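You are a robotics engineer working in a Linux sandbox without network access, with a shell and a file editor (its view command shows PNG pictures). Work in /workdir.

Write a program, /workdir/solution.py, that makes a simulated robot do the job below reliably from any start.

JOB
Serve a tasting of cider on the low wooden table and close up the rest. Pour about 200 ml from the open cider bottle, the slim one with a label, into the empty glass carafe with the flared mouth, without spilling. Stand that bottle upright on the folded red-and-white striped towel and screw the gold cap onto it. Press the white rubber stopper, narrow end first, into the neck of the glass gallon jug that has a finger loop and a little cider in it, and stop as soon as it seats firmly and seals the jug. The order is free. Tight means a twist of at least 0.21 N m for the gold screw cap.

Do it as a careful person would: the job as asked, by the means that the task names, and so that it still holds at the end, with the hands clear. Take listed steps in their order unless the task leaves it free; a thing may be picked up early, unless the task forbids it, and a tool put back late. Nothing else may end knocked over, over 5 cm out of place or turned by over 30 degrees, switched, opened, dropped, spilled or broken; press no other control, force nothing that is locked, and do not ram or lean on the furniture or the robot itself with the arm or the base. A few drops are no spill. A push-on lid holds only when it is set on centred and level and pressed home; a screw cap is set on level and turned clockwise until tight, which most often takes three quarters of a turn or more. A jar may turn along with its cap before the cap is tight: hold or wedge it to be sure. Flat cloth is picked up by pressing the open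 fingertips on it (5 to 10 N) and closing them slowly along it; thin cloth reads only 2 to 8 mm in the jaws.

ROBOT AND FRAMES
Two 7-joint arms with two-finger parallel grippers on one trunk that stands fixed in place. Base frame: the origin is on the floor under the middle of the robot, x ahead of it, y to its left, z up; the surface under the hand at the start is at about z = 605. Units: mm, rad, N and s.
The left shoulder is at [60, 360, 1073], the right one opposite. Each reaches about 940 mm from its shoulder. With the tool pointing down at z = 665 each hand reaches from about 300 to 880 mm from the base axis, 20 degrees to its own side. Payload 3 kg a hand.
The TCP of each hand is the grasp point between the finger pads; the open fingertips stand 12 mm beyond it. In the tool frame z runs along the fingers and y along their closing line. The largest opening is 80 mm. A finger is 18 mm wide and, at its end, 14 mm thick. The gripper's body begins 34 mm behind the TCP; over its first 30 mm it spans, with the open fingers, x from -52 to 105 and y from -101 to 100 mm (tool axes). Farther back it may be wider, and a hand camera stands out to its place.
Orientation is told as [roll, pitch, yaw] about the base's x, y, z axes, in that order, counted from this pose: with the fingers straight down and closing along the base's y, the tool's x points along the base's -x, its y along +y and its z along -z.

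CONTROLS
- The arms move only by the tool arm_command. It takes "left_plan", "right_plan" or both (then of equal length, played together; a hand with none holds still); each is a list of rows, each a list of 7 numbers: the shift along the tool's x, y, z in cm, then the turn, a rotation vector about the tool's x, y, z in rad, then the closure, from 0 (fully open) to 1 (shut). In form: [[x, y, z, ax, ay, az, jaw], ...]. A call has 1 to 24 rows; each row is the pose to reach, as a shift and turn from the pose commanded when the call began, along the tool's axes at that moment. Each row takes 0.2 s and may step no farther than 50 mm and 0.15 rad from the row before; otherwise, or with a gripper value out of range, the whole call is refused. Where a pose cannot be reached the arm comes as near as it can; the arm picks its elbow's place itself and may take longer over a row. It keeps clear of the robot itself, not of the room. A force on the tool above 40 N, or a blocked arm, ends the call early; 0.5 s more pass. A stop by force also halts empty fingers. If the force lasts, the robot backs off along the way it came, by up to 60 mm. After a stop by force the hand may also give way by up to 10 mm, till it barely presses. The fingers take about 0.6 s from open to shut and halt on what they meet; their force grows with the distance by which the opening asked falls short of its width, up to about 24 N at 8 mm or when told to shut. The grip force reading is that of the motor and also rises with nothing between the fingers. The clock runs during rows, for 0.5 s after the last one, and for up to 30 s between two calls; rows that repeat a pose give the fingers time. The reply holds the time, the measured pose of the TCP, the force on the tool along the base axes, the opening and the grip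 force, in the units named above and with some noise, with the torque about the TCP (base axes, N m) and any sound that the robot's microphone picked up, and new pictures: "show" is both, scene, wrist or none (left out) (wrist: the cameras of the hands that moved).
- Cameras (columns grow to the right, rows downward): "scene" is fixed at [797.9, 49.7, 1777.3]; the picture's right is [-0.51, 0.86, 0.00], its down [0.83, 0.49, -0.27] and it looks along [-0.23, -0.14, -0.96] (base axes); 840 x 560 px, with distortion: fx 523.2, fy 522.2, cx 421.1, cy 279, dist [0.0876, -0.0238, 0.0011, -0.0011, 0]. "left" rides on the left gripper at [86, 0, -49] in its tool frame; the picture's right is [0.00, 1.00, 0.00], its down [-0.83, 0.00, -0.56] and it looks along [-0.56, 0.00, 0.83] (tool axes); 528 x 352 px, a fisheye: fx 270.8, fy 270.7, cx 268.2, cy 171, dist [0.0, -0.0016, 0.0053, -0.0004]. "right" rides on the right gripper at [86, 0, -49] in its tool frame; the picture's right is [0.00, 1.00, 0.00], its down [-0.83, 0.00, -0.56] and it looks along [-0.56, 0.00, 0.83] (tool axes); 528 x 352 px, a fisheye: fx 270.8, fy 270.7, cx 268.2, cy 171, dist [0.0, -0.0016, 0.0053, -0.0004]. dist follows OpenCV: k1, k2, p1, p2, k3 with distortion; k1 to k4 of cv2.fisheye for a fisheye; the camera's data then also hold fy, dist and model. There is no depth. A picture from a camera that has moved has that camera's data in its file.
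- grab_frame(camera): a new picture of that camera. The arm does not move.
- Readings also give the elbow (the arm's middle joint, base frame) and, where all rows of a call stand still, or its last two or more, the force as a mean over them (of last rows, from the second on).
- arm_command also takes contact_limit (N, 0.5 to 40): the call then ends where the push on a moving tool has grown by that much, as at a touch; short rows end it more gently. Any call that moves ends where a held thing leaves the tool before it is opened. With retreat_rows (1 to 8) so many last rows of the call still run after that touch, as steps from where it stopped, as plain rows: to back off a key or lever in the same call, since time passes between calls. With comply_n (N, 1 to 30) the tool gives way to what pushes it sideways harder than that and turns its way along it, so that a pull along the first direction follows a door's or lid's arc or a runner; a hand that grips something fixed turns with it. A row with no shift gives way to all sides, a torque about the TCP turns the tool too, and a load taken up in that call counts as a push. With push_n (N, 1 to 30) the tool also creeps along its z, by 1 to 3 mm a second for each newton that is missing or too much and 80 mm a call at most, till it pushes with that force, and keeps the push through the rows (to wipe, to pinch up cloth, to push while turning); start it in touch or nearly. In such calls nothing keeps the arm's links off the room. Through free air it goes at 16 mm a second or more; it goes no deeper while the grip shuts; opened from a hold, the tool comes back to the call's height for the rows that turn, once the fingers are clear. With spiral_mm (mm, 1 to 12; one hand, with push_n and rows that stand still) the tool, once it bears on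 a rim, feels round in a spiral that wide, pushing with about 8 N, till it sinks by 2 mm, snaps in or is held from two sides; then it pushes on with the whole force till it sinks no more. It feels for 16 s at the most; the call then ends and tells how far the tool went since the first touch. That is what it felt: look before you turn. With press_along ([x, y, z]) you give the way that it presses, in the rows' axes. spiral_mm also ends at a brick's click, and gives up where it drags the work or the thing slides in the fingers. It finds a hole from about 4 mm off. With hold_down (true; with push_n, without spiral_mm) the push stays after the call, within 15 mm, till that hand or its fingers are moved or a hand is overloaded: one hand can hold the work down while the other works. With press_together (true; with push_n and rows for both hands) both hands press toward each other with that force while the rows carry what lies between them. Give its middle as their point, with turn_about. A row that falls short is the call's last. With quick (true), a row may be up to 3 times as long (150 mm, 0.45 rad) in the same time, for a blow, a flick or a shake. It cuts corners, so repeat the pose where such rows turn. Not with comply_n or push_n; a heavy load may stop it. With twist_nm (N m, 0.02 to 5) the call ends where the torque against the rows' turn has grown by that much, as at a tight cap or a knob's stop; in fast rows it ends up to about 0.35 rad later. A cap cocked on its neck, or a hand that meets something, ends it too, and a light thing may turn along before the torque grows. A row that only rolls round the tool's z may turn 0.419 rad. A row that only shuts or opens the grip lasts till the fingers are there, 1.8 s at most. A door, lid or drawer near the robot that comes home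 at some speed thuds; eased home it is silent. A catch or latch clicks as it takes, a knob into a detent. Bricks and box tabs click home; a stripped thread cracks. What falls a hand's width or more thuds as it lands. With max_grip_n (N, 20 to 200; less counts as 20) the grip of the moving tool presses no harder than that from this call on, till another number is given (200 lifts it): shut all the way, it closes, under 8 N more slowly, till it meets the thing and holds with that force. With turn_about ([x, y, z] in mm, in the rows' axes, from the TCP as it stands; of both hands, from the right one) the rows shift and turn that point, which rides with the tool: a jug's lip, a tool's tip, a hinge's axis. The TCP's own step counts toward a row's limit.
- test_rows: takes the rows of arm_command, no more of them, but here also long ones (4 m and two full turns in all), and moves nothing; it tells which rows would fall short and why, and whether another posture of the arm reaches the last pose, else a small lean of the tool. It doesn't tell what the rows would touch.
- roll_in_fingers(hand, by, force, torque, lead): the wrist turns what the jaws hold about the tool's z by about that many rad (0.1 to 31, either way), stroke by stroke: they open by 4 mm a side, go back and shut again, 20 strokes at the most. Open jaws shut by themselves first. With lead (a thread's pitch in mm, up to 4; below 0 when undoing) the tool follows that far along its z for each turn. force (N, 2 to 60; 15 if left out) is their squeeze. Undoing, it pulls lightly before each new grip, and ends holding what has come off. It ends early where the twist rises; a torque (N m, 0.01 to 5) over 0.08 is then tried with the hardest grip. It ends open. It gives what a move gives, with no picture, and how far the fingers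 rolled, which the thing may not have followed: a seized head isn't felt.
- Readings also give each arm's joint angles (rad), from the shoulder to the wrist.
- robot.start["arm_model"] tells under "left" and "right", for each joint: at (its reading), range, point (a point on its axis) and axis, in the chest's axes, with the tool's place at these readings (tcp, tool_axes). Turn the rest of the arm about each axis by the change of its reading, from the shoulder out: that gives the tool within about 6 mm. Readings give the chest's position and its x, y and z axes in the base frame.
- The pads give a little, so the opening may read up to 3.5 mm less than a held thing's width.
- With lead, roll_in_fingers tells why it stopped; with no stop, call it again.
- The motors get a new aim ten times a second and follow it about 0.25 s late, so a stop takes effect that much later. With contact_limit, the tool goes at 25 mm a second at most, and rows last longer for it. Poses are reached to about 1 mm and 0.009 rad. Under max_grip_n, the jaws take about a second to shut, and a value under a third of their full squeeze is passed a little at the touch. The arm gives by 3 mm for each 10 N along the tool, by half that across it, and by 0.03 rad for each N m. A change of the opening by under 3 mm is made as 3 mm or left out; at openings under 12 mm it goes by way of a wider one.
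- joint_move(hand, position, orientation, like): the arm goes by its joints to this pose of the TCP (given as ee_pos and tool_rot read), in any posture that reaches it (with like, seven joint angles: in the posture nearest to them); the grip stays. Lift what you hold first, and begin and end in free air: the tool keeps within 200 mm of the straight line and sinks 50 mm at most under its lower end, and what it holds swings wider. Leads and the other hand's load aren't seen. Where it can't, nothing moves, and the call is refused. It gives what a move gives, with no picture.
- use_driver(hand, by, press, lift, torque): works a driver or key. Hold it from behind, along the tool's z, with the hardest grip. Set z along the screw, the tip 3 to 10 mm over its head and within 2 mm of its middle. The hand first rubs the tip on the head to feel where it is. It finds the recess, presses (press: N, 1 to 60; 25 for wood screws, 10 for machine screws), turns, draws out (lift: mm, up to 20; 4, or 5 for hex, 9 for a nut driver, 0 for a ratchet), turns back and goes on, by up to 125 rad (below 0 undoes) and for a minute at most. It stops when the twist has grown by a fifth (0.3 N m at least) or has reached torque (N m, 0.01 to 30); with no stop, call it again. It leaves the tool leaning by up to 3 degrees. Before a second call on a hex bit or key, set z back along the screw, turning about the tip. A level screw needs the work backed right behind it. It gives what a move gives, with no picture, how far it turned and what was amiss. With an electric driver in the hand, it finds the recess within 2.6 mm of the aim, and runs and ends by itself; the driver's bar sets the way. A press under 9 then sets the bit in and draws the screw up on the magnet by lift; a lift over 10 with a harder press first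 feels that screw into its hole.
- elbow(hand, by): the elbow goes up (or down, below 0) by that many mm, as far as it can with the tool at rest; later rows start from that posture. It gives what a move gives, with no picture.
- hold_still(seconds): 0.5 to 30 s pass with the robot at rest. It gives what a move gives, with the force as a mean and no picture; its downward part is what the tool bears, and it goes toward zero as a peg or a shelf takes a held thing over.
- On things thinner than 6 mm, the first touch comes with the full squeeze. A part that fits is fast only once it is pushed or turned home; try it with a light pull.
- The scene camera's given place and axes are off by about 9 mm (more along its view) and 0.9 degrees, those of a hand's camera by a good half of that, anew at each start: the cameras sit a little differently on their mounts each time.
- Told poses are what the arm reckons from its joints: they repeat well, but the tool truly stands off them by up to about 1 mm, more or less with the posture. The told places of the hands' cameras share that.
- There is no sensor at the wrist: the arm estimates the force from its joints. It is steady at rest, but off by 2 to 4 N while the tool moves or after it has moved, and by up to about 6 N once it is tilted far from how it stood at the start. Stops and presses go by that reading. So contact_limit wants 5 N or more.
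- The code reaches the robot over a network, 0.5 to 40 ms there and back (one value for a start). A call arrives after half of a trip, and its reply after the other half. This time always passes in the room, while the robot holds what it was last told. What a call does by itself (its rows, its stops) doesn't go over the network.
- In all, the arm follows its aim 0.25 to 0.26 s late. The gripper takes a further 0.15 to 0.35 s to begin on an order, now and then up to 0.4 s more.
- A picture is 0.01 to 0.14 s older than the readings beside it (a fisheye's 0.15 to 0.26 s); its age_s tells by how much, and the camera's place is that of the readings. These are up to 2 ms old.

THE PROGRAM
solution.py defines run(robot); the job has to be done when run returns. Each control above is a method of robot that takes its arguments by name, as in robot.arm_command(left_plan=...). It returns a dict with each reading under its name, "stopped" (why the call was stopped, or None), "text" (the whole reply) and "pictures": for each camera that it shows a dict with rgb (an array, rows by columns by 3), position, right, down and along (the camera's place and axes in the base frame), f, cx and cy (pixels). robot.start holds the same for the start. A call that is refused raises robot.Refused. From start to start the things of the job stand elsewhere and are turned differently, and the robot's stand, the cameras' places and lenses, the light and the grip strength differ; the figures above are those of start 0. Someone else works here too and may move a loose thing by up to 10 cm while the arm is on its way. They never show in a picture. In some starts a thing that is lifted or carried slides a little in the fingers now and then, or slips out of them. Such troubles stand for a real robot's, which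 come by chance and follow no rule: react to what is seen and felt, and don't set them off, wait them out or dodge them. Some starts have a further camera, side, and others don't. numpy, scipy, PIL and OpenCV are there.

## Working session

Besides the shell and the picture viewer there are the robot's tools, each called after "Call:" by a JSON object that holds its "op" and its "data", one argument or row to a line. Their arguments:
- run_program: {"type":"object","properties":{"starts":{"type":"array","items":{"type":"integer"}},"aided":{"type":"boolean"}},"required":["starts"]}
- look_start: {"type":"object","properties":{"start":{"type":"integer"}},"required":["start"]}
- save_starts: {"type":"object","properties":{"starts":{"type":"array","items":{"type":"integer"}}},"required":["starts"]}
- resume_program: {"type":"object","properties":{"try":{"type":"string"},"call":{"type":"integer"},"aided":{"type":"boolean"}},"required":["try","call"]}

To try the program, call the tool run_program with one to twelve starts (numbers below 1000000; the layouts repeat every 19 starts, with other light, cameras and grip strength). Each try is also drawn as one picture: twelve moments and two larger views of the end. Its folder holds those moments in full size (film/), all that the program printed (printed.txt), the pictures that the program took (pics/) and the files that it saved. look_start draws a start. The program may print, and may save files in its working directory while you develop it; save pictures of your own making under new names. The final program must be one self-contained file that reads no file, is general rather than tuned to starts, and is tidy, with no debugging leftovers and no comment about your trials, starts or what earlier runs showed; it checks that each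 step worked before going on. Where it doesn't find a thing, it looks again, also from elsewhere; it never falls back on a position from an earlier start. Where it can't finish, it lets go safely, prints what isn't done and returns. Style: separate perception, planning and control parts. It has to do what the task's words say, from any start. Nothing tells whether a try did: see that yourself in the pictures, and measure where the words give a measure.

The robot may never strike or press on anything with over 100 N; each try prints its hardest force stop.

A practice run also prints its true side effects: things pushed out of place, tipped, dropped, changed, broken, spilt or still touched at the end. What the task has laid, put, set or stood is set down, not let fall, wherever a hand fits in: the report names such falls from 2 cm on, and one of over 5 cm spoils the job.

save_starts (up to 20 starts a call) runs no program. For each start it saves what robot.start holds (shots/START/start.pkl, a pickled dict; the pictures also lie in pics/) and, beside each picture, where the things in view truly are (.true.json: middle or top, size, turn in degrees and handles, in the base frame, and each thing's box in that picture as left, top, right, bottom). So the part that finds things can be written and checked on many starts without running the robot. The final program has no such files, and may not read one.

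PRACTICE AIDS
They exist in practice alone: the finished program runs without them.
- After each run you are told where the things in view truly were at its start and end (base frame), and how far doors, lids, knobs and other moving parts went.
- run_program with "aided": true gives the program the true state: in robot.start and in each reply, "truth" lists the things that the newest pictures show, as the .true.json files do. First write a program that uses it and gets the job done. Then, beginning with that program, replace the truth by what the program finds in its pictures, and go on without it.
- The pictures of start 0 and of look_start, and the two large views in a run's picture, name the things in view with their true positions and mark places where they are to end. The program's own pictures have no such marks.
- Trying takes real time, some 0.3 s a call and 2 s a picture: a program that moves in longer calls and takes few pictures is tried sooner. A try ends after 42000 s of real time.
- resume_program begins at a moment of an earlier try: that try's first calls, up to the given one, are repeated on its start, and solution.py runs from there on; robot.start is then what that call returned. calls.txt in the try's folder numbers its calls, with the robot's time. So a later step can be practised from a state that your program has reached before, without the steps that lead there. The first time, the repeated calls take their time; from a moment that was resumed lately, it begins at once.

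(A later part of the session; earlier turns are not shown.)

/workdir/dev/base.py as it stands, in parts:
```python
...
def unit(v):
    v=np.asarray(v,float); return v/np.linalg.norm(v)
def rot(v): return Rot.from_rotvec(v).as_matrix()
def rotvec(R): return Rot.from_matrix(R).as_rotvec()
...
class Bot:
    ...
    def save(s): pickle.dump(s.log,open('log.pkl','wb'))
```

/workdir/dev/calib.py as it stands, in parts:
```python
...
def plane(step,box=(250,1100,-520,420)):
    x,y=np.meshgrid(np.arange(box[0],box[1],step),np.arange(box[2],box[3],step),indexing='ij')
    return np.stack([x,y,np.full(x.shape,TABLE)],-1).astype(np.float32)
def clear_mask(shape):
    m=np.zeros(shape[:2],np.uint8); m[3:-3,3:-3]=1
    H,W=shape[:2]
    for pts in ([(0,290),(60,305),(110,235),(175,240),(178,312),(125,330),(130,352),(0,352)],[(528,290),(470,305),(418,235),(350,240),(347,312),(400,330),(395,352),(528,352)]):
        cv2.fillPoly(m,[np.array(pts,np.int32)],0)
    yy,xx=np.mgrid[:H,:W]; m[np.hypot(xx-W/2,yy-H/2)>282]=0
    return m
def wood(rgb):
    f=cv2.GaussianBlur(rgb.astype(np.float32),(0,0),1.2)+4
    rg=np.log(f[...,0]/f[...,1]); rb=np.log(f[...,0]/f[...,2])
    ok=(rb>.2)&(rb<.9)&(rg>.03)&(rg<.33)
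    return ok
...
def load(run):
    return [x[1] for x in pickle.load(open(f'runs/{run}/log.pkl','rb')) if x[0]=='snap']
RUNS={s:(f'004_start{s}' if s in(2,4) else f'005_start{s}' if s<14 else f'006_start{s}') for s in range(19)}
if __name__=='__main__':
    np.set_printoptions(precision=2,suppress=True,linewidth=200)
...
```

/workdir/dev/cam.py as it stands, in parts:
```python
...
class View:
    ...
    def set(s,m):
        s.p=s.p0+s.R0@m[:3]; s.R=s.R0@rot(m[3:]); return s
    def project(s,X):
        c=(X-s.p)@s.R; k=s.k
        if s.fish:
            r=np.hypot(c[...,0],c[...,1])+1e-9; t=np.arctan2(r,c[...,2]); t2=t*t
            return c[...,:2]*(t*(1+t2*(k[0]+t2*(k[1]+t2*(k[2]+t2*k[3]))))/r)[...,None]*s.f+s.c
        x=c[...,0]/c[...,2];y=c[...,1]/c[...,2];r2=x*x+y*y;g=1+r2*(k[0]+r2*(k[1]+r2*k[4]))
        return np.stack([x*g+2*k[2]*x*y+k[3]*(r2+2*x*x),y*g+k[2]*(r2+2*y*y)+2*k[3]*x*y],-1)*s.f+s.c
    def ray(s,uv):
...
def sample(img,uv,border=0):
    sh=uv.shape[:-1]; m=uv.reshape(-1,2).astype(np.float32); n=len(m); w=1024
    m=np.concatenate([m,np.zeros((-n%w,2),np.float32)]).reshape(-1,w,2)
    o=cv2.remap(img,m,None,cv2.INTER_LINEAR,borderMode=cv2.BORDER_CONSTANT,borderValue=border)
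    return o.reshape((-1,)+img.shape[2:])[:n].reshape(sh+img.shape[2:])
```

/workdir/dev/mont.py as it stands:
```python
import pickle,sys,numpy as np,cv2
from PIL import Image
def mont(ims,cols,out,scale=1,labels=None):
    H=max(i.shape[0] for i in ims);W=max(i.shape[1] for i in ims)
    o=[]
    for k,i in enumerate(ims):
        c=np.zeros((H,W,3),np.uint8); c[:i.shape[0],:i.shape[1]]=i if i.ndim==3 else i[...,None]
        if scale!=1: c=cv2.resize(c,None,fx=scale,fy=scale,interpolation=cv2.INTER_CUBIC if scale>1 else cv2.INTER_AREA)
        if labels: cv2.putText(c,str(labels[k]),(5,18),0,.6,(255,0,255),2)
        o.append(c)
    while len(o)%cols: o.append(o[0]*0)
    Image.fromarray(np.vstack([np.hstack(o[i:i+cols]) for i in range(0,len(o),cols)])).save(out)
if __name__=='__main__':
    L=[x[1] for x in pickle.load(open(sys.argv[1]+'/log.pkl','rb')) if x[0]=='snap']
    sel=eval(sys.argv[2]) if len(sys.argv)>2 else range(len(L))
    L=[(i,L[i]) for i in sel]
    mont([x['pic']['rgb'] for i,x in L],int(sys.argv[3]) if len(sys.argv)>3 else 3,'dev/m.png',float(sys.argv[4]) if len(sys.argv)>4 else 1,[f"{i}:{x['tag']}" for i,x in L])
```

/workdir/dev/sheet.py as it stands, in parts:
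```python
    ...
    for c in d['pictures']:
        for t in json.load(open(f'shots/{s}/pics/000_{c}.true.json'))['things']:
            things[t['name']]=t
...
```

View /workdir/dev/m.png

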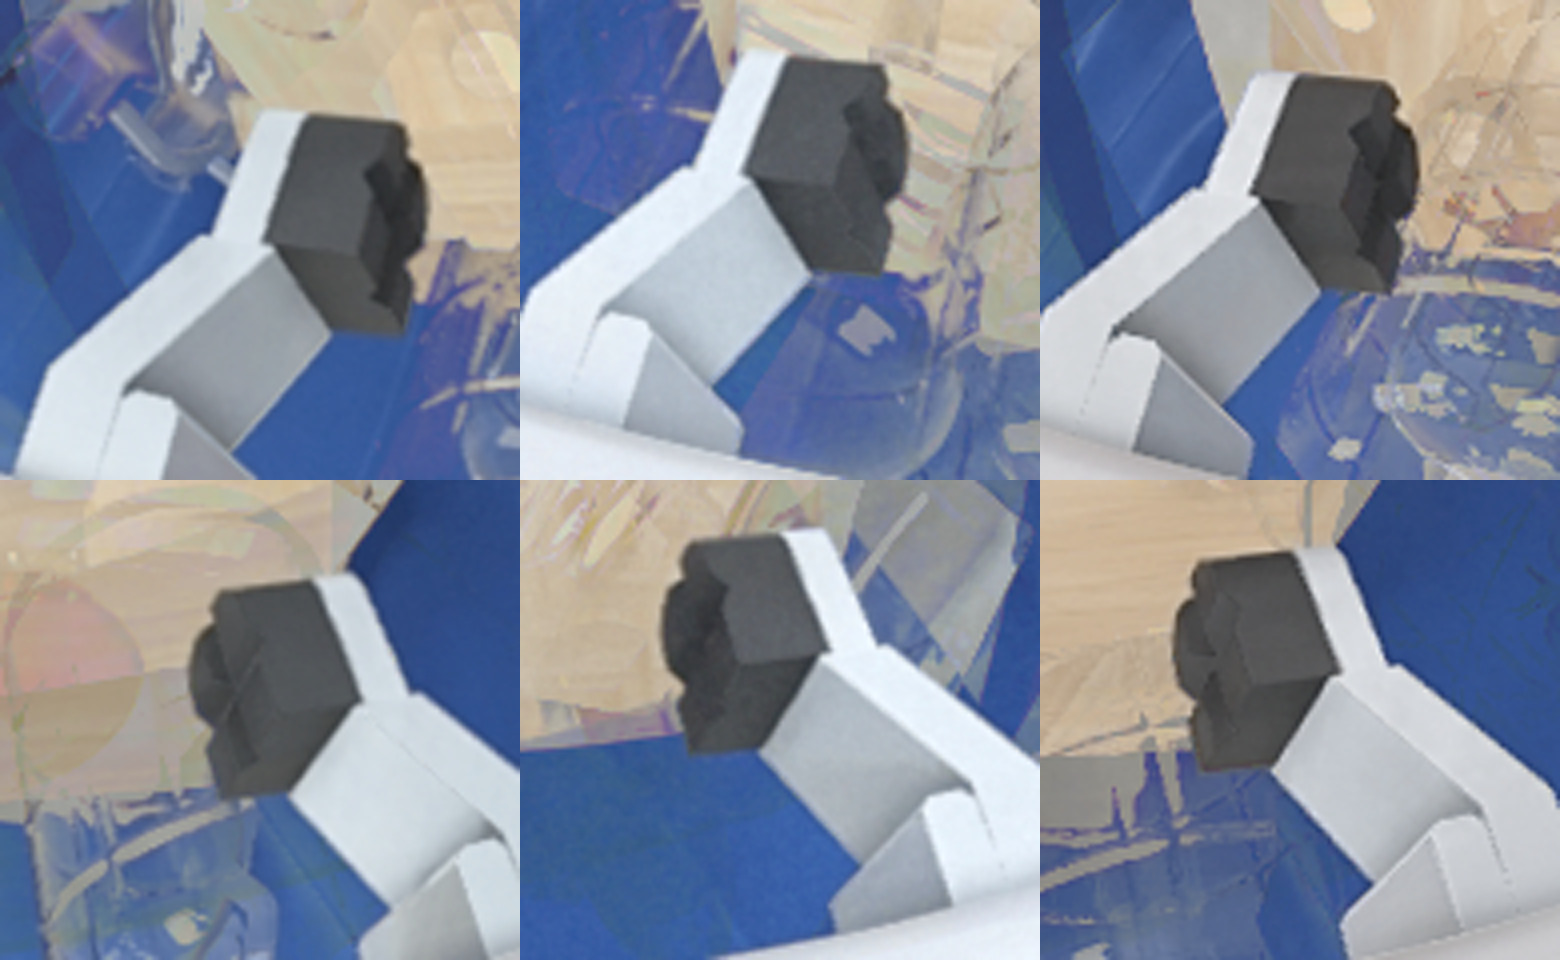

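```bash
cd /workdir && cat > dev/fing.py <<'E'
from calib import *
from scipy.optimize import minimize,least_squares
from mont import mont
np.set_printoptions(precision=2,suppress=True,linewidth=200)
CP=np.array([85.8,0,-47.6]); CR=Rot.from_matrix(np.array([[0,1,0],[-.8262,0,-.5634],[-.5634,0,.8262]]).T).as_matrix()
def toolview(pic,m): return View(dict(pic,position=CP,right=CR[:,0],down=CR[:,1],along=CR[:,2]),m)
def white(V): return np.mean([v.rgb.min(2).astype(np.float32)**.5 for v in V],0)
def edgepts(E,n=12):
    t=np.linspace(.12,.88,n)[:,None]; P=[];D=[]
    for sg in(1,-1):
        for a,b in E:
            a=a*[1,sg,1];b=b*[1,sg,1]; P.append(a+(b-a)*t); D.append(np.tile(unit(b-a)*sg,(n,1)))
    return np.vstack(P),np.vstack(D)
def grads(img,s):
    g=cv2.GaussianBlur(img,(0,0),s); gy,gx=np.gradient(g); return np.dstack([gx,gy])
def normals(v,P,D):
    uv=v.project(P); t=v.project(P+D*.1)-uv; t/=np.linalg.norm(t,axis=-1,keepdims=True); return uv,np.stack([-t[...,1],t[...,0]],-1)
from scipy.ndimage import map_coordinates
def smp(G,uv): return np.stack([map_coordinates(G[...,k],[uv[...,1],uv[...,0]],order=1,mode='constant') for k in(0,1)],-1)
def fit(V,E):
    P,D=edgepts(E); img=white(V); v=toolview(V[0].pic,np.zeros(6)); sc=np.array([1,1,1,.003,.003,.003])
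    def cost(x,G):
        uv,n=normals(v.set(pivot(x*sc)),P,D); r=(smp(G,uv)*n).sum(1)
        return -np.mean(np.sign(r)*np.sqrt(np.abs(r)+.05))+2e-4*(x[3:]@x[3:])
    G=grads(img,3); g=np.arange(-12,13,1.5)
    x=min((np.array([a,b,c,0,0,0]) for a in g for b in g for c in(-6,0,6)),key=lambda x:cost(x,G))
    for s in(2,.9):
        G=grads(img,s); x=minimize(cost,x,args=(G,),method='Powell',options=dict(xtol=1e-2,ftol=1e-5)).x
    return pivot(x*sc)
PIV=CR.T@(-CP)
def pivot(x): return np.r_[x[:3]+PIV-rot(x[3:])@PIV,x[3:]]
def tilt(V,m,verbose=False):
    G=plane(4.).reshape(-1,3); imgs=[];oks=[]
    for v in V:
        g=np.log(v.rgb.astype(np.float32).mean(2)+8); k=cv2.erode((wood(v.rgb)&(clear_mask(g.shape)>0)).astype(np.uint8),np.ones((11,11),np.uint8))
        b=cv2.GaussianBlur(g,(0,0),1.2)-cv2.GaussianBlur(g,(0,0),4); imgs.append(b/b[k>0].std()); oks.append(sample(k,v.set(m).project(G))>0)
    oks=np.array(oks); keep=oks.sum(0)>=2; G=G[keep]; oks=oks[:,keep]
    def full(x):
        R=rot([x[0]/1e3,x[1]/1e3,0]); return np.r_[PIV+R@(m[:3]-PIV),rotvec(R@rot(m[3:]))]
    def cost(x):
        I=np.array([np.clip(sample(b,v.set(full(x)).project(G)),-2,2) for v,b in zip(V,imgs)])*oks
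        return -(I.sum(0)**2-(I*I).sum(0)).sum()/(oks.sum(0)*(oks.sum(0)-1)).sum()
    g=np.arange(-16,17,4.); x=min((np.array([a,b]) for a in g for b in g),key=cost)
    r=minimize(cost,x,method='Nelder-Mead',options=dict(initial_simplex=x+np.array([[0,0],[2,0],[0,2]]),xatol=.1,fatol=1))
    return full(r.x),r.x,r.fun
def survey(s,h): return [View(x['pic']) for x in load(RUNS[s]) if x['cam']==h and x['tag'].startswith('sv')]
if __name__=='__main__':
    V=survey(2,'left'); v=toolview(V[0].pic,np.array([-5.5,-3.4,-1.8,-.003,.004,.002]))
    def back(px,py,x):
        d=v.ray([80+px/4-.4,232+py/4-.4]); return v.p+d*(x-v.p[0])/d[0]
    E=np.array([[back(305,115,9),back(267,240,9)],[back(272,250,9),back(331,332,-9)],[back(308,113,9),back(402,122,9)],[back(214,232,9),back(258,115,9)],[back(50,368,10.5),back(205,236,10.5)],[back(331,335,-10.5),back(232,448,-10.5)],[back(15,470,10.5),back(48,370,10.5)]])
    E[2]=E[2][::-1]; print(E.reshape(-1,6))
    data={(s,h):survey(s,h) for s in range(19) for h in('left','right')}
    for it in range(3):
        obs=[];M={}
        for k,V in data.items():
            m=fit(V,E); m,x,c=tilt(V,m); M[k]=m
            if it==2: print(k,m*[1,1,1,1e3,1e3,1e3],x,round(c,2))
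            v=toolview(V[0].pic,m); P,D=edgepts(E); uv,n=normals(v,P,D); o=np.arange(-3,3.01,.1)
            r=(smp(grads(white(V),.9),uv[:,None]+n[:,None]*o[:,None])*n[:,None]).sum(-1)
            obs.append((v,uv+n*o[r.argmax(1)][:,None],n,r.max(1)))
        print('strength',np.mean([o[3] for o in obs],0).reshape(2,-1,12).mean((0,2)))
        def res(e):
            P,D=edgepts(e.reshape(E.shape)); return np.r_[np.concatenate([((v.project(P)-u)*n).sum(1) for v,u,n,w in obs]),(e-E.ravel())*.7]
        print('before',np.std(res(E.ravel())))
        E=least_squares(res,E.ravel(),loss='soft_l1',f_scale=.3).x.reshape(E.shape); r=res(E.ravel())[:-E.size].reshape(38,2,-1,12)
        print(E.reshape(-1,6),np.std(r,axis=(0,1,3)),r.mean((0,3)))
        A=np.array(list(M.values()))*[1,1,1,1e3,1e3,1e3]; print(A.mean(0),A.std(0),flush=True)
    pickle.dump((E,M),open('dev/fing.pkl','wb'))
E
cd dev && ln -sfn ../runs runs && ln -sfn ../shots shots && cd .. && time python3 dev/fing.py
```

```text
[[  9.   -47.85  10.48   9.   -47.65  -3.72]
 [  9.   -46.89  -4.67  -9.   -47.19  -3.91]
 [  9.   -37.92  10.6    9.   -47.61  10.75]
 [  9.   -53.04  -3.69   9.   -52.76   9.93]
 [ 10.5  -63.49 -20.77  10.5  -52.9   -5.04]
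 [-10.5  -47.74  -3.59 -10.5  -55.28 -17.86]
 [ 10.5  -63.47 -30.62  10.5  -63.62 -21.  ]]
strength [2.22 1.89 1.19 1.77 2.16 1.48 1.81]
before 0.5568207716326476
[[  8.81 -47.96  10.48   9.19 -47.87  -3.72]
 [  9.01 -46.41  -4.63  -9.02 -46.55  -4.49]
 [  7.66 -37.9   11.41   8.09 -47.59  11.22]
 [  9.18 -52.89  -3.7    9.43 -52.63   9.92]
 [ 11.33 -62.92 -21.05   9.92 -53.59  -4.75]
 [ -8.51 -46.19  -3.86  -9.02 -53.88 -18.12]
 [ 10.42 -63.65 -30.64  10.57 -63.52 -21.02]] [0.36 0.45 0.45 0.39 0.36 0.42 0.6 ] [[ 0.05  0.12 -0.14 -0.08  0.03 -0.03  0.01]
 [-0.02 -0.17  0.12  0.07 -0.06  0.08  0.14]]
[ 0.05  1.52  1.74  3.19  2.2  -0.24] [3.32 2.63 5.18 6.29 5.32 4.71]
strength [2.22 1.86 1.21 1.76 2.16 1.48 1.81]
before 0.4585510489977913
[[  9.   -47.84  10.49   9.29 -47.78  -3.71]
 [  9.03 -46.52  -4.56  -9.01 -46.23  -4.78]
 [  7.36 -37.9   11.62   7.59 -47.59  11.61]
 [  9.32 -52.78  -3.71   9.56 -52.53   9.91]
 [ 11.48 -62.77 -21.12   9.79 -53.69  -4.7 ]
 [ -8.34 -46.09  -3.92  -8.78 -53.74 -18.2 ]
 [ 10.62 -63.46 -30.66  10.76 -63.35 -21.04]] [0.37 0.44 0.45 0.42 0.28 0.48 0.67] [[ 0.07  0.15 -0.15 -0.05  0.04 -0.03  0.02]
 [-0.04 -0.18  0.13  0.08 -0.05  0.11  0.17]]
[ 0.07  1.54  1.73  3.44  2.14 -0.18] [3.28 2.65 5.16 6.25 5.28 5.  ]
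(0, 'left') [ 1.23  0.76 -6.57  0.38  4.18  1.55] [-1.57  2.84] -0.24
(0, 'right') [ 3.44  3.16 -2.55 13.26 15.88 -0.51] [4.9  6.98] -0.19
(1, 'left') [ 1.09 -1.01  2.81  2.03 -2.91 -5.18] [2.84 1.69] -0.18
(1, 'right') [ 0.72 -5.9   4.79  4.63  2.47  2.38] [4.97 0.45] -0.2
(2, 'left') [-5.15 -3.03 -1.89 -0.8   3.66  5.08] [-0.61  1.86] -0.19
(2, 'right') [ 1.89 -1.93 -1.01 -7.81  1.66  0.54] [2.   2.42] -0.22
(3, 'left') [-0.74  1.71  7.71 16.91  2.04  2.31] [ 0.53 -0.32] -0.26
(3, 'right') [ 6.34  0.98 -3.89  2.35  4.65 -3.82] [4.72 5.62] -0.2
(4, 'left') [-1.54  5.65  7.51  3.5  -1.58 -0.46] [-2.6  -0.44] -0.22
(4, 'right') [-2.85  3.96  7.37 12.85  7.41 -8.81] [-0.58  5.25] -0.2
(5, 'left') [5.14 4.55 7.31 3.03 5.83 4.88] [-2.09  3.25] -0.26
(5, 'right') [-0.26  2.1  -4.98  4.08  2.65  1.79] [0.74 0.24] -0.23
(6, 'left') [-2.73  3.72 -3.35  3.87  7.16  1.06] [-1.7   5.88] -0.25
(6, 'right') [-3.54  4.25  8.48 -3.35 -1.99 -0.97] [ 1.89 -0.58] -0.18
(7, 'left') [ 2.41 -2.54 -0.94 12.98 -3.   -3.67] [ 8.5  -0.51] -0.17
(7, 'right') [ 0.92  6.5  -4.51 19.64 11.84  5.99] [5.87 5.87] -0.16
(8, 'left') [-1.13 -0.19 -0.35 -1.99  3.64 -1.48] [-5.43  4.9 ] -0.24
(8, 'right') [ 3.23  4.22 -0.87  0.27 -1.68  2.72] [ 0.49 -2.12] -0.21
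(9, 'left') [ 4.09  3.18  4.43 -2.46  1.14  1.8 ] [-4.44  0.01] -0.21
(9, 'right') [-6.28  3.66  4.15 11.99 -5.74 -3.58] [ 4.67 -1.37] -0.14
(10, 'left') [ 2.74  2.67  6.43  1.68 -0.37 -2.94] [6.39 1.27] -0.21
(10, 'right') [ 1.51  2.81  9.12 -0.45  2.77 -9.06] [1.05 4.87] -0.18
(11, 'left') [ 1.23  0.01 -4.17  0.39 -0.8   4.8 ] [ 4.54 -2.86] -0.18
(11, 'right') [-0.1   1.83  5.45 -1.21 -2.88 -5.24] [ 4.36 -0.13] -0.14
(12, 'left') [-3.79  4.49  3.18  4.6   7.81 -0.63] [-1.79  7.23] -0.21
(12, 'right') [-2.56  2.32  7.67 -6.98  7.89 -8.17] [2.22 8.22] -0.17
(13, 'left') [ 3.01  1.86 -0.64  8.91 -0.47  2.65] [-0.33 -3.22] -0.21
(13, 'right') [-0.55  2.31 -7.62  4.96 10.16  5.38] [-4.38  7.27] -0.19
(14, 'left') [-8.3  -0.17 12.38 -3.54  3.99 10.51] [-1.54 -1.31] -0.2
(14, 'right') [ 2.73 -3.44 -7.74  0.11 -8.25 -4.46] [ 0.04 -5.72] -0.19
(15, 'left') [ 2.02  0.84  0.33  4.57 -4.23 -8.35] [-2.99 -0.61] -0.21
(15, 'right') [-4.01  2.08 -0.42  1.93  2.4   8.05] [-0.83  0.68] -0.2
(16, 'left') [-0.62  1.71  3.79  5.5   2.47  2.56] [0.31 0.86] -0.25
(16, 'right') [-4.68 -2.4   5.55  6.53  9.93  4.44] [-1.12 10.3 ] -0.18
(17, 'left') [ 5.91  3.73  2.46 -7.7   5.13  0.41] [-6.62  5.92] -0.21
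(17, 'right') [  0.08   0.92   4.49   3.68 -10.05  -2.59] [ 0.27 -4.87] -0.17
(18, 'left') [ 0.4   2.16  5.79  5.18 -0.32 -3.43] [2.66 3.72] -0.2
(18, 'right') [ 0.62  1.59 -3.8   7.32  0.53 -8.94] [2.84 4.18] -0.18
strength [2.22 1.85 1.22 1.76 2.16 1.49 1.81]
before 0.46956848736147694
[[  9.24 -47.68  10.5    9.41 -47.71  -3.7 ]
 [  9.04 -46.53  -4.57  -8.99 -46.21  -4.81]
 [  7.22 -37.89  11.71   7.26 -47.59  11.85]
 [  9.27 -52.81  -3.72   9.54 -52.55   9.9 ]
 [ 11.65 -62.61 -21.19   9.86 -53.62  -4.73]
 [ -8.31 -46.07  -3.93  -8.63 -53.65 -18.25]
 [ 10.78 -63.32 -30.68  10.92 -63.2  -21.07]] [0.39 0.42 0.47 0.45 0.28 0.48 0.69] [[ 0.07  0.14 -0.12 -0.01  0.03 -0.02  0.05]
 [-0.03 -0.15  0.09  0.07 -0.04  0.11  0.16]]
[ 0.05  1.56  1.73  3.44  2.19 -0.35] [3.3  2.65 5.15 6.25 5.33 4.85]
real	1m55.505s
user	1m55.237s
sys	0m1.440s
```

```bash
cd /workdir && cat > dev/t7.py <<'E'
from fing import *
E,M=pickle.load(open('dev/fing.pkl','rb'))
res=[]
for k,m in M.items():
    V=survey(*k)
    G=plane(3.).reshape(-1,3); imgs=[];oks=[]
    for v in V:
        g=np.log(v.rgb.astype(np.float32).mean(2)+8); kk=cv2.erode((wood(v.rgb)&(clear_mask(g.shape)>0)).astype(np.uint8),np.ones((11,11),np.uint8))
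        b=cv2.GaussianBlur(g,(0,0),1.)-cv2.GaussianBlur(g,(0,0),3); imgs.append(b/b[kk>0].std()); oks.append(sample(kk,v.set(m).project(G))>0)
    oks=np.array(oks); keep=oks.sum(0)>=2; G=G[keep]; oks=oks[:,keep]
    def cost(x):
        R=rot([x[3]/1e3,x[4]/1e3,0]); mm=np.r_[PIV+R@(m[:3]-PIV)+x[:3],rotvec(R@rot(m[3:]))]
        I=np.array([np.clip(sample(b,v.set(mm).project(G)),-2,2) for v,b in zip(V,imgs)])*oks
        return -(I.sum(0)**2-(I*I).sum(0)).sum()/(oks.sum(0)*(oks.sum(0)-1)).sum()
    r=minimize(cost,np.zeros(5),method='Nelder-Mead',options=dict(initial_simplex=np.vstack([np.zeros(5),np.diag([1,1,2,2,2])]),xatol=.05,fatol=1)); res.append(r.x)
res=np.array(res); print(res[0::2].mean(0),res[0::2].std(0)); print(res[1::2].mean(0),res[1::2].std(0))
E
time python3 dev/t7.py
```

```text
[-3.15 -3.53 35.85 -0.99  5.42] [2.02 2.26 4.59 4.02 3.67]
[ 2.85 -1.94 38.37  2.05 -4.61] [2.01 3.18 4.19 5.74 3.78]
real	1m35.648s
user	1m35.648s
sys	0m0.128s
```

```bash
cd /workdir && cat > dev/t7.py <<'E'
from fing import *
E,M=pickle.load(open('dev/fing.pkl','rb'))
res=[]
for k,m in M.items():
    V=survey(*k)
    G=plane(3.).reshape(-1,3); imgs=[];oks=[]
    for v in V:
        g=np.log(v.rgb.astype(np.float32).mean(2)+8); kk=cv2.erode((wood(v.rgb)&(clear_mask(g.shape)>0)).astype(np.uint8),np.ones((11,11),np.uint8))
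        b=cv2.GaussianBlur(g,(0,0),1.)-cv2.GaussianBlur(g,(0,0),3); sd=1.48*np.median(abs(b[kk>0])); imgs.append(np.dstack([np.tanh(b/sd/1.5)*kk,kk])); oks.append(sample(kk,v.set(m).project(G))>0)
    oks=np.array(oks); keep=oks.sum(0)>=2; G=G[keep]
    def cost(x):
        R=rot([x[3]/1e3,x[4]/1e3,0]); mm=np.r_[PIV+R@(m[:3]-PIV)+x[:3],rotvec(R@rot(m[3:]))]
        S=np.array([sample(b,v.set(mm).project(G)) for v,b in zip(V,imgs)]); I=S[...,0];W=S[...,1]
        return -(I.sum(0)**2-(I*I).sum(0)).sum()/(I*I*(W.sum(0)-W)).sum()
    r=minimize(cost,np.zeros(5),method='Nelder-Mead',options=dict(initial_simplex=np.vstack([np.zeros(5),np.diag([1,1,2,2,2])]),xatol=.05,fatol=1)); res.append(np.r_[r.x,r.fun])
res=np.array(res); print(res[0::2].mean(0),res[0::2].std(0)); print(res[1::2].mean(0),res[1::2].std(0))
E
time python3 dev/t7.py
```

```text
[-0.13  0.1   2.18 -1.49  0.07 -0.59] [0.52 0.56 1.   0.83 0.85 0.06]
[ 1.37  0.67  2.31 -1.42 -2.08 -0.54] [1.25 0.68 1.55 1.31 2.12 0.06]
real	0m42.283s
user	0m42.220s
sys	0m0.208s
```

```bash
cd /workdir && cat > dev/t8.py <<'E'
from fing import *
import json
E,M=pickle.load(open('dev/fing.pkl','rb'))
def truth(s):
    T={}
    for c in('scene','left','right'):
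        for t in json.load(open(f'shots/{s}/pics/000_{c}.true.json'))['things']: T[t['name']]=np.array(t['centre'][:2])
    return dict(bottle=T['dry cider bottle'],carafe=T['carafe'],jug=T['gallon jug with bung'],towel=T['folded tea towel'])
def ortho(v,c,W,H,k=2.6):
    r,z=np.meshgrid(np.arange(-W,W,1/k),np.arange(H,-10,-1/k)); d=v.p[:2]-c; D=np.linalg.norm(d); d=d/D; n=np.array([-d[1],d[0]])
    xy=c+(r*r/D)[...,None]*d+(r*np.sqrt(1-(r/D)**2))[...,None]*n
    im=cv2.remap(v.rgb,v.project(np.dstack([xy,z+605])).astype(np.float32),None,cv2.INTER_CUBIC)
    for zz in range(0,H,10):
        y=int((H-zz)*k); cv2.line(im,(0,y),(12 if zz%50==0 else 5,y),(255,255,0)); cv2.line(im,(int(W*k)-2,y),(int(W*k)+2,y),(255,0,0))
        if zz%50==0: cv2.putText(im,str(zz),(14,y+4),0,.4,(255,255,0))
    for rr in range(-80,81,10):
        for y in range(0,im.shape[0],26): cv2.circle(im,(int((W+rr)*k),y),0,(255,0,255))
    return im
if __name__=='__main__':
    ims=[]
    for s,i,tag,name,W in((4,1,'bo','bottle',50),(2,0,'bo','bottle',50),(4,0,'ca','carafe',60),(4,1,'ca','carafe',60),(4,2,'ju','jug',90),(4,1,'ju','jug',90)):
        x=[x for x in load(RUNS[s]) if x['tag']==tag][i]; ims.append(ortho(View(x['pic'],M[s,x['cam']]),truth(s)[name],W,320))
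    from PIL import Image; Image.fromarray(np.hstack(ims[:5])).save('dev/m.png')
E
python3 dev/t8.py
```

```text
(no output)
```

View /workdir/dev/m.png

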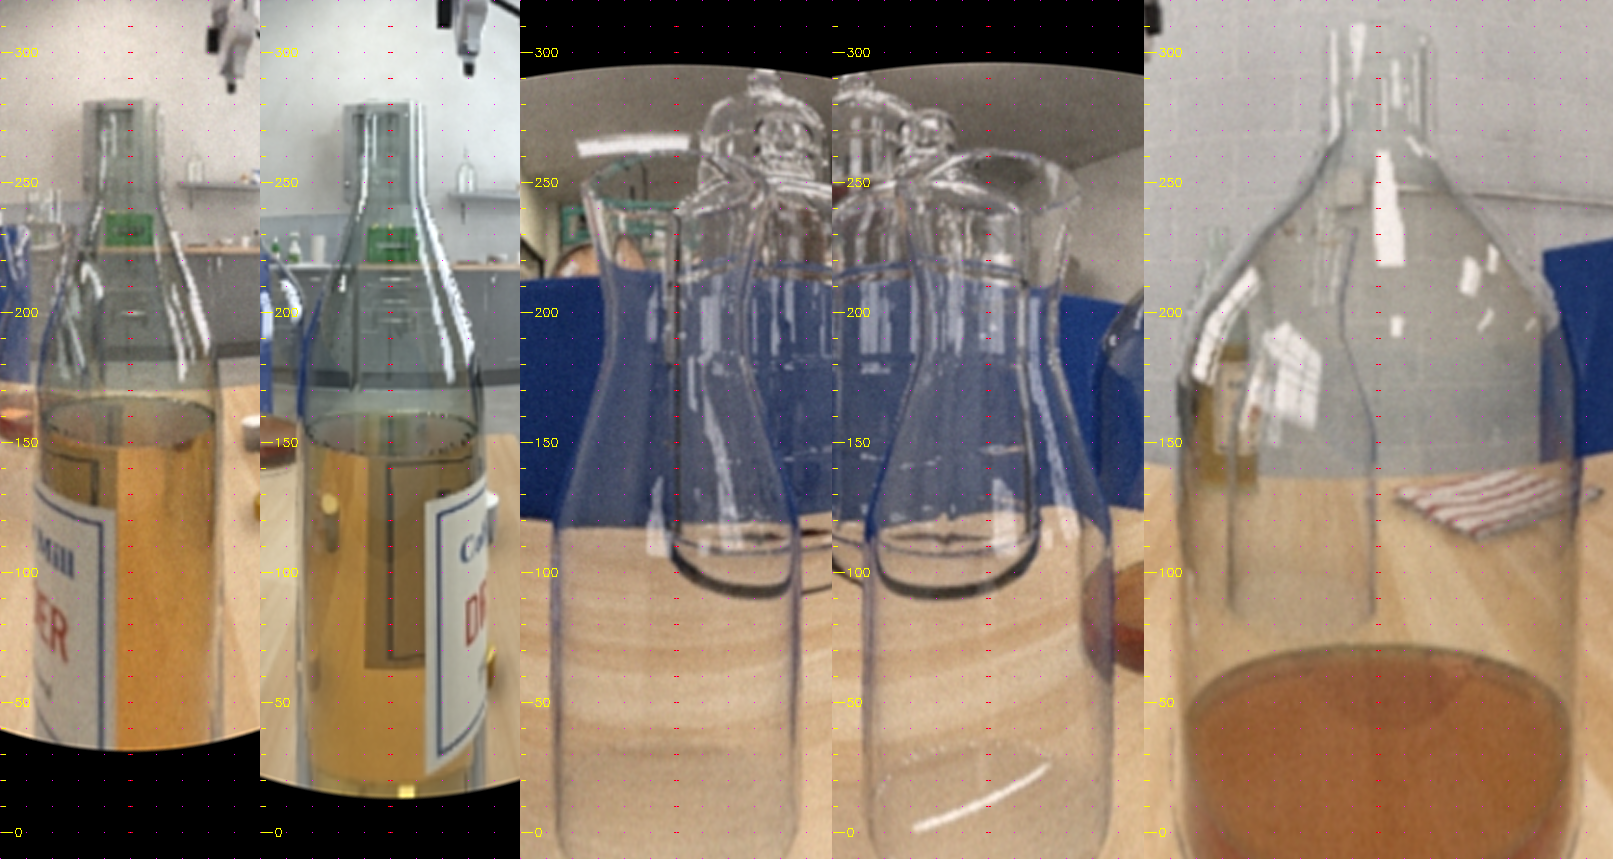

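```bash
cd /workdir && cat > dev/det.py <<'E'
from t8 import *
class Shape:
    def __init__(s,profile,rings,dz=10):
        s.profile=np.array(profile,float); s.rings=rings
        z,r=s.profile.T; s.z=np.arange(z[0]+dz/2,z[-1],dz); s.r=np.interp(s.z,z,r); s.sl=(np.interp(s.z+2,z,r)-np.interp(s.z-2,z,r))/4
    def outline(s,xy,eye,z0=605.):
        d=eye[:2]-xy; D=np.linalg.norm(d,axis=1)[:,None]+1e-6; az=np.arctan2(d[:,1],d[:,0])[:,None]
        c=(s.r-s.sl*(s.z+z0-eye[2]))/D; off=np.arccos(np.clip(c,-1,1))
        X=[];N=[];W=[]
        for sg in(1,-1):
            a=az+sg*off; ca,sa=np.cos(a),np.sin(a)
            X.append(np.stack([xy[:,:1]+s.r*ca,xy[:,1:]+s.r*sa,z0+s.z+0*a],-1)); N.append(np.stack([ca,sa,-s.sl+0*a],-1)); W.append(np.sqrt(np.maximum(1-c*c,0)))
        for z,r,n in s.rings:
            a=az+(np.arange(n)+.5)*2*np.pi/n; ca,sa=np.cos(a),np.sin(a); x=np.stack([xy[:,:1]+r*ca,xy[:,1:]+r*sa,z0+z+0*a],-1)
            X.append(x); N.append(np.cross(np.stack([-sa,ca,0*a],-1),x-eye)); W.append(1+0*a)
        N=np.concatenate(N,1); return np.concatenate(X,1),N/np.linalg.norm(N,axis=-1,keepdims=True),np.concatenate(W,1)
SH=dict(
 bottle=Shape([(3,37),(170,37),(182,34.5),(200,29),(220,21),(240,15),(250,14),(280,14)],[(280,13,12),(2,36,16)]),
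 carafe=Shape([(3,48),(115,48),(140,41),(160,33),(180,27),(195,26.5),(210,28),(250,36.5)],[(250,36,32),(2,47,16)]),
 jug=Shape([(3,78),(175,78),(200,69),(230,45),(255,25),(270,20.5),(305,20.5)],[(305,19,12),(4,75,24),(42,74,24)]),
 carboy=Shape([(10,140),(350,140),(400,110),(440,40),(500,35)],[(5,135,32),(500,30,12)],20))
def edgemap(v,s1=.8,s2=1.):
    f=np.sqrt(v.rgb.astype(np.float32)); f=cv2.GaussianBlur(f,(0,0),s1)
    gx=cv2.Sobel(f,-1,1,0)/8; gy=cv2.Sobel(f,-1,0,1)/8
    T=np.dstack([(gx*gx-gy*gy).sum(2),(2*gx*gy).sum(2),(gx*gx+gy*gy).sum(2)]); T=cv2.GaussianBlur(T,(0,0),.7)
    k=clear_mask(f.shape); e=T[...,:2]/(T[...,2:]+6*np.median(T[...,2]))*k[...,None]
    return cv2.GaussianBlur(e,(0,0),s2) if s2 else e
def score(V,Es,sh,xy,per=False):
    tot=0;wt=0
    for v,e in zip(V,Es):
        X,N,W=sh.outline(xy,v.p); uv=v.project(X); n=v.project(X+N)-uv; n2=(n*n).sum(-1)+1e-9
        g=sample(e,uv); r=(g[...,0]*(n[...,0]**2-n[...,1]**2)+2*g[...,1]*n[...,0]*n[...,1])/n2
        tot=tot+(r*W); wt=wt+W
    return (tot,wt) if per else tot.sum(1)/wt.sum(1)
def grid(c,h,st):
    g=np.arange(-h,h+1e-6,st); return (np.stack(np.meshgrid(g,g,indexing='ij'),-1).reshape(-1,2)+c)
def views(s): return [View(x['pic'],M[s,x['cam']]) for x in load(RUNS[s]) if x['tag'].startswith('sv')]
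if __name__=='__main__':
    out={}
    for s in range(19):
        V=views(s); T=truth(s); Ec=[edgemap(v,.8,1.5) for v in V]; Ef=[edgemap(v,.7,0) for v in V]; t=time.time(); line=f'{s:2d}'
        for name,sh in SH.items():
            G=plane(7.,(300,1080,-480,380))[...,:2].reshape(-1,2).astype(float); sc=score(V,Ec,sh,G); p=G[sc.argmax()]
            second=sc[np.linalg.norm(G-p,axis=1)>40].max()
            for h,st in((7,1),(1,.25)): g=grid(p,h,st); f=score(V,Ef,sh,g); p=g[f.argmax()]
            line+=f' | {name[:3]} {np.round(p-T.get(name,0),1)} {sc.max():.2f}/{second:.2f} {f.max():.2f}'; out[s,name]=p
        print(line,round(time.time()-t),flush=True)
    pickle.dump(out,open('dev/det.pkl','wb'))
E
time python3 dev/det.py
```

```text
 0 | bot [ 0.2 -1. ] 0.31/0.18 0.41 | car [-0.2 -1.2] 0.45/0.12 0.55 | jug [0.2 1. ] 0.37/0.13 0.42 | car [ 991.5 -140.2] 0.13/0.11 0.14 10
 1 | bot [-0.2  1. ] 0.38/0.16 0.50 | car [-1.   0.5] 0.44/0.11 0.52 | jug [1.2 0.8] 0.38/0.13 0.41 | car [ 969.8 -146.5] 0.13/0.10 0.13 10
 2 | bot [-0.8 -0.5] 0.36/0.16 0.43 | car [-1.   0.2] 0.39/0.13 0.55 | jug [-1.2  2.2] 0.44/0.13 0.51 | car [996.5 -85.8] 0.14/0.12 0.15 10
 3 | bot [ 1. -1.] 0.29/0.16 0.39 | car [-0.2 -1.2] 0.48/0.11 0.61 | jug [-1.8  1.5] 0.38/0.12 0.44 | car [ 991.  -141.8] 0.14/0.10 0.15 11
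 4 | bot [ 0.2 -0.8] 0.25/0.16 0.34 | car [-0.2 -0.2] 0.38/0.14 0.49 | jug [0.  0.2] 0.44/0.11 0.48 | car [ 988. -141.] 0.13/0.10 0.14 12
 5 | bot [ 0.8 -1. ] 0.31/0.14 0.38 | car [-0.2 -1. ] 0.43/0.09 0.57 | jug [ 2.5 -0.5] 0.36/0.13 0.42 | car [946.8 -87.5] 0.14/0.12 0.15 12
 6 | bot [ 1. -1.] 0.39/0.13 0.45 | car [ 0.  -0.5] 0.46/0.11 0.54 | jug [0.8 1. ] 0.36/0.12 0.40 | car [ 991.5 -139.8] 0.13/0.11 0.14 11
 7 | bot [ 0.5 -0.2] 0.35/0.14 0.44 | car [ 0.5 -1. ] 0.49/0.10 0.58 | jug [1.2 0.8] 0.39/0.13 0.43 | car [ 926.8 -143.8] 0.14/0.12 0.15 11
 8 | bot [-0.5 -1. ] 0.35/0.14 0.40 | car [-1.2 -0.2] 0.45/0.12 0.59 | jug [-3.5  2.5] 0.37/0.13 0.42 | car [1048.2 -130.5] 0.14/0.11 0.15 12
 9 | bot [ 0.2 -0.2] 0.31/0.15 0.39 | car [ 0.  -0.5] 0.44/0.10 0.58 | jug [-0.8  1.8] 0.37/0.14 0.41 | car [ 921.5 -197.2] 0.14/0.11 0.15 11
10 | bot [ 0.  -0.2] 0.36/0.16 0.42 | car [-0.2 -0.2] 0.51/0.12 0.62 | jug [-1.2  1.8] 0.46/0.14 0.51 | car [994.  -86.8] 0.15/0.13 0.16 11
11 | bot [-0.2 -0.5] 0.31/0.18 0.42 | car [ 0.5 -0.2] 0.49/0.14 0.64 | jug [ 1.5 -0.5] 0.45/0.13 0.49 | car [ 930.2 -143. ] 0.15/0.12 0.16 11
12 | bot [-0.2 -0.8] 0.37/0.16 0.44 | car [-1.2 -0.2] 0.33/0.12 0.45 | jug [-1.5  0.8] 0.44/0.12 0.50 | car [ 975.  -194.2] 0.13/0.10 0.15 11
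13 | bot [ 0.8 -1.2] 0.30/0.17 0.36 | car [-0.5 -2.2] 0.41/0.12 0.51 | jug [ 0.2 -3.2] 0.45/0.14 0.51 | car [943.5 -94. ] 0.15/0.12 0.16 11
14 | bot [ 0.5 -1. ] 0.33/0.19 0.43 | car [-0.8  1.2] 0.47/0.15 0.57 | jug [1.2 0. ] 0.49/0.16 0.53 | car [ 978.2 -194.5] 0.13/0.11 0.14 11
15 | bot [-1.  -1.5] 0.34/0.18 0.42 | car [-0.2 -0.5] 0.54/0.12 0.62 | jug [1.  2.2] 0.43/0.15 0.47 | car [ 989.2 -140.2] 0.15/0.12 0.16 11
16 | bot [ 1.  -0.8] 0.35/0.16 0.41 | car [-0.2 -0.8] 0.55/0.15 0.64 | jug [-1.2 -1.5] 0.46/0.14 0.52 | car [ 994.8 -143.2] 0.16/0.11 0.16 11
17 | bot [-0.8 -1. ] 0.28/0.15 0.33 | car [-0.5 -1. ] 0.46/0.10 0.53 | jug [-0.8  0.8] 0.45/0.13 0.50 | car [ 939.  -141.5] 0.14/0.12 0.15 11
18 | bot [ 0.2 -2.5] 0.32/0.17 0.39 | car [-0.5 -1.8] 0.46/0.11 0.59 | jug [-1.   0.5] 0.43/0.15 0.50 | car [ 927.2 -144. ] 0.14/0.12 0.15 11
real	3m36.540s
user	3m31.731s
sys	0m8.853s
```

```bash
cd /workdir
cat > dev/t9.py <<'E'
from det import *
out=pickle.load(open('dev/det.pkl','rb'))
ims=[]
for s,i,tag in((4,2,'ju'),(4,1,'bo'),(2,0,'bo')):
    x=[x for x in load(RUNS[s]) if x['tag']==tag][i]; ims.append(ortho(View(x['pic'],M[s,x['cam']]),out[s,'carboy'],170,540,1.3))
from PIL import Image; Image.fromarray(np.hstack(ims)).save('dev/m.png')
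E
python3 dev/t9.py
```

```text
(no output)
```

View /workdir/dev/m.png

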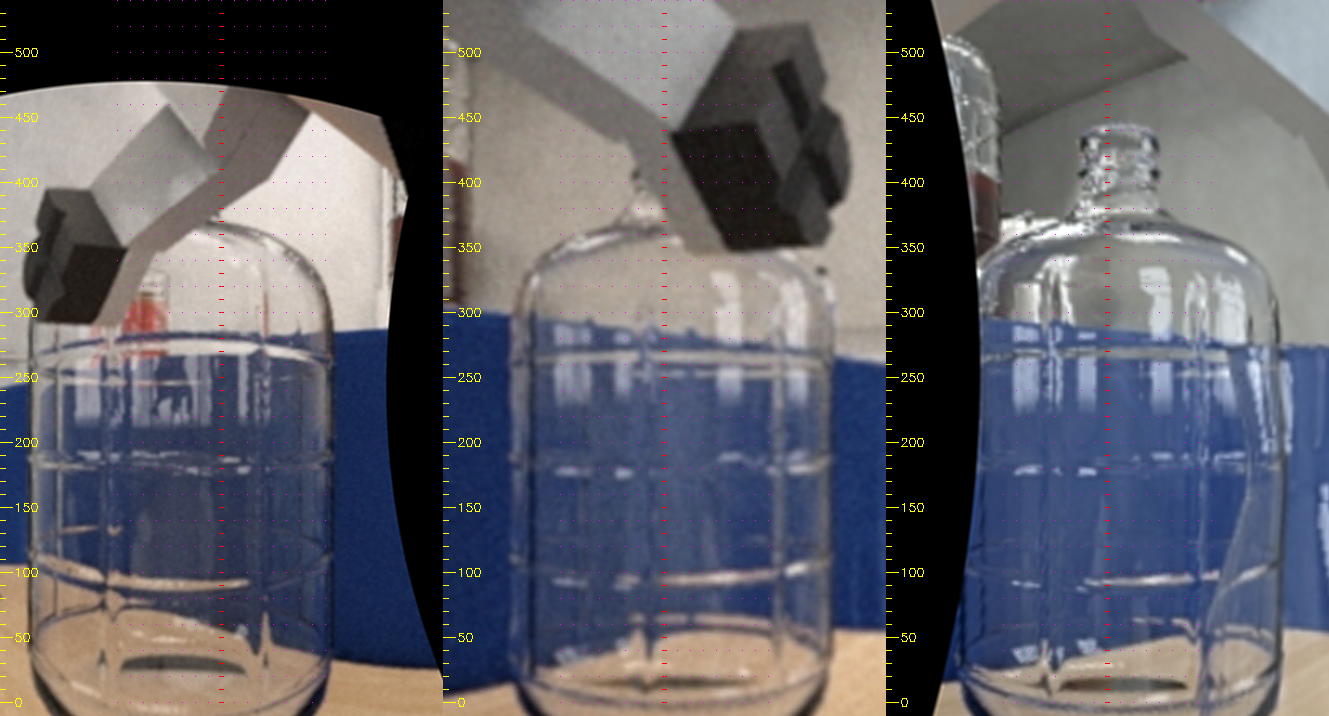

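```bash
cd /workdir && cat > dev/t10.py <<'E'
from det import *
out=pickle.load(open('dev/det.pkl','rb'))
D={s:(views(s),) for s in (0,4,6,11,8)}
for s in D: D[s]=(D[s][0],[edgemap(v,.8,1.5) for v in D[s][0]])
def mk(p): return Shape([(25,p[0]),(p[1],p[0]),(p[1]+45,p[0]*.8),(p[1]+70,35),(450,32)],[(p[2],p[6],32),(p[3],p[0],32),(p[4],p[0],32),(p[5],p[0],32)],20)
for s,(V,Ec) in D.items():
    best=None
    for r in(120,126,132):
        sh=Shape([(25,r),(310,r),(355,r*.8),(380,35),(450,32)],[],20); g=grid(out[s,'carboy'],60,4); sc=score(V,Ec,sh,g)
        if best is None or sc.max()>best[0]: best=(sc.max(),r,g[sc.argmax()])
    print(s,best); c=best[2]; r=best[1]
    zs=np.arange(0,330,3); sc=np.array([max(score(V,Ec,Shape([(0,1),(1,1)],[(z,rr,48)],20),c[None])[0] for rr in(r-10,r-5,r)) for z in zs])
    print([(int(z),round(float(a),2)) for z,a,b,cc in zip(zs[1:],sc[1:],sc,sc[2:]) if a>b and a>cc and a>.2])
E
python3 dev/t10.py
cat > dev/t11.py <<'E'
from det import *
ims=[]
for s in(0,2,6,9,11,13):
    V=views(s); G=plane(2.5,(280,1000,-300,400)); G[...,2]=625
    I=np.array([np.where(sample(clear_mask(v.rgb.shape),v.project(G))[...,None]>0,sample(v.rgb,v.project(G)).astype(np.float32)/np.median(v.rgb[wood(v.rgb)],0),np.nan) for v in V])
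    ims.append(np.clip(np.nan_to_num(np.nanmedian(I,0))*128,0,255).astype(np.uint8))
mont(ims,3,'dev/m.png',1.5)
E
python3 dev/t11.py 2>/dev/null
```

```text
0 (np.float64(0.21541189859988927), 120, array([ 967.5 , -120.25]))
[(24, 0.48), (111, 0.22), (183, 0.2), (255, 0.24)]
4 (np.float64(0.20430638250364558), 120, array([ 972., -121.]))
[(18, 0.45), (105, 0.21), (252, 0.23)]
6 (np.float64(0.22616962702401908), 120, array([ 967.5 , -119.75]))
[(24, 0.5), (108, 0.23), (255, 0.23)]
11 (np.float64(0.2960746343062589), 120, array([ 918.25, -119.  ]))
[(24, 0.5), (111, 0.28), (183, 0.27), (258, 0.27)]
8 (np.float64(0.22099698979565352), 120, array([1020.25, -118.5 ]))
[(18, 0.53), (108, 0.21), (180, 0.21)]
```

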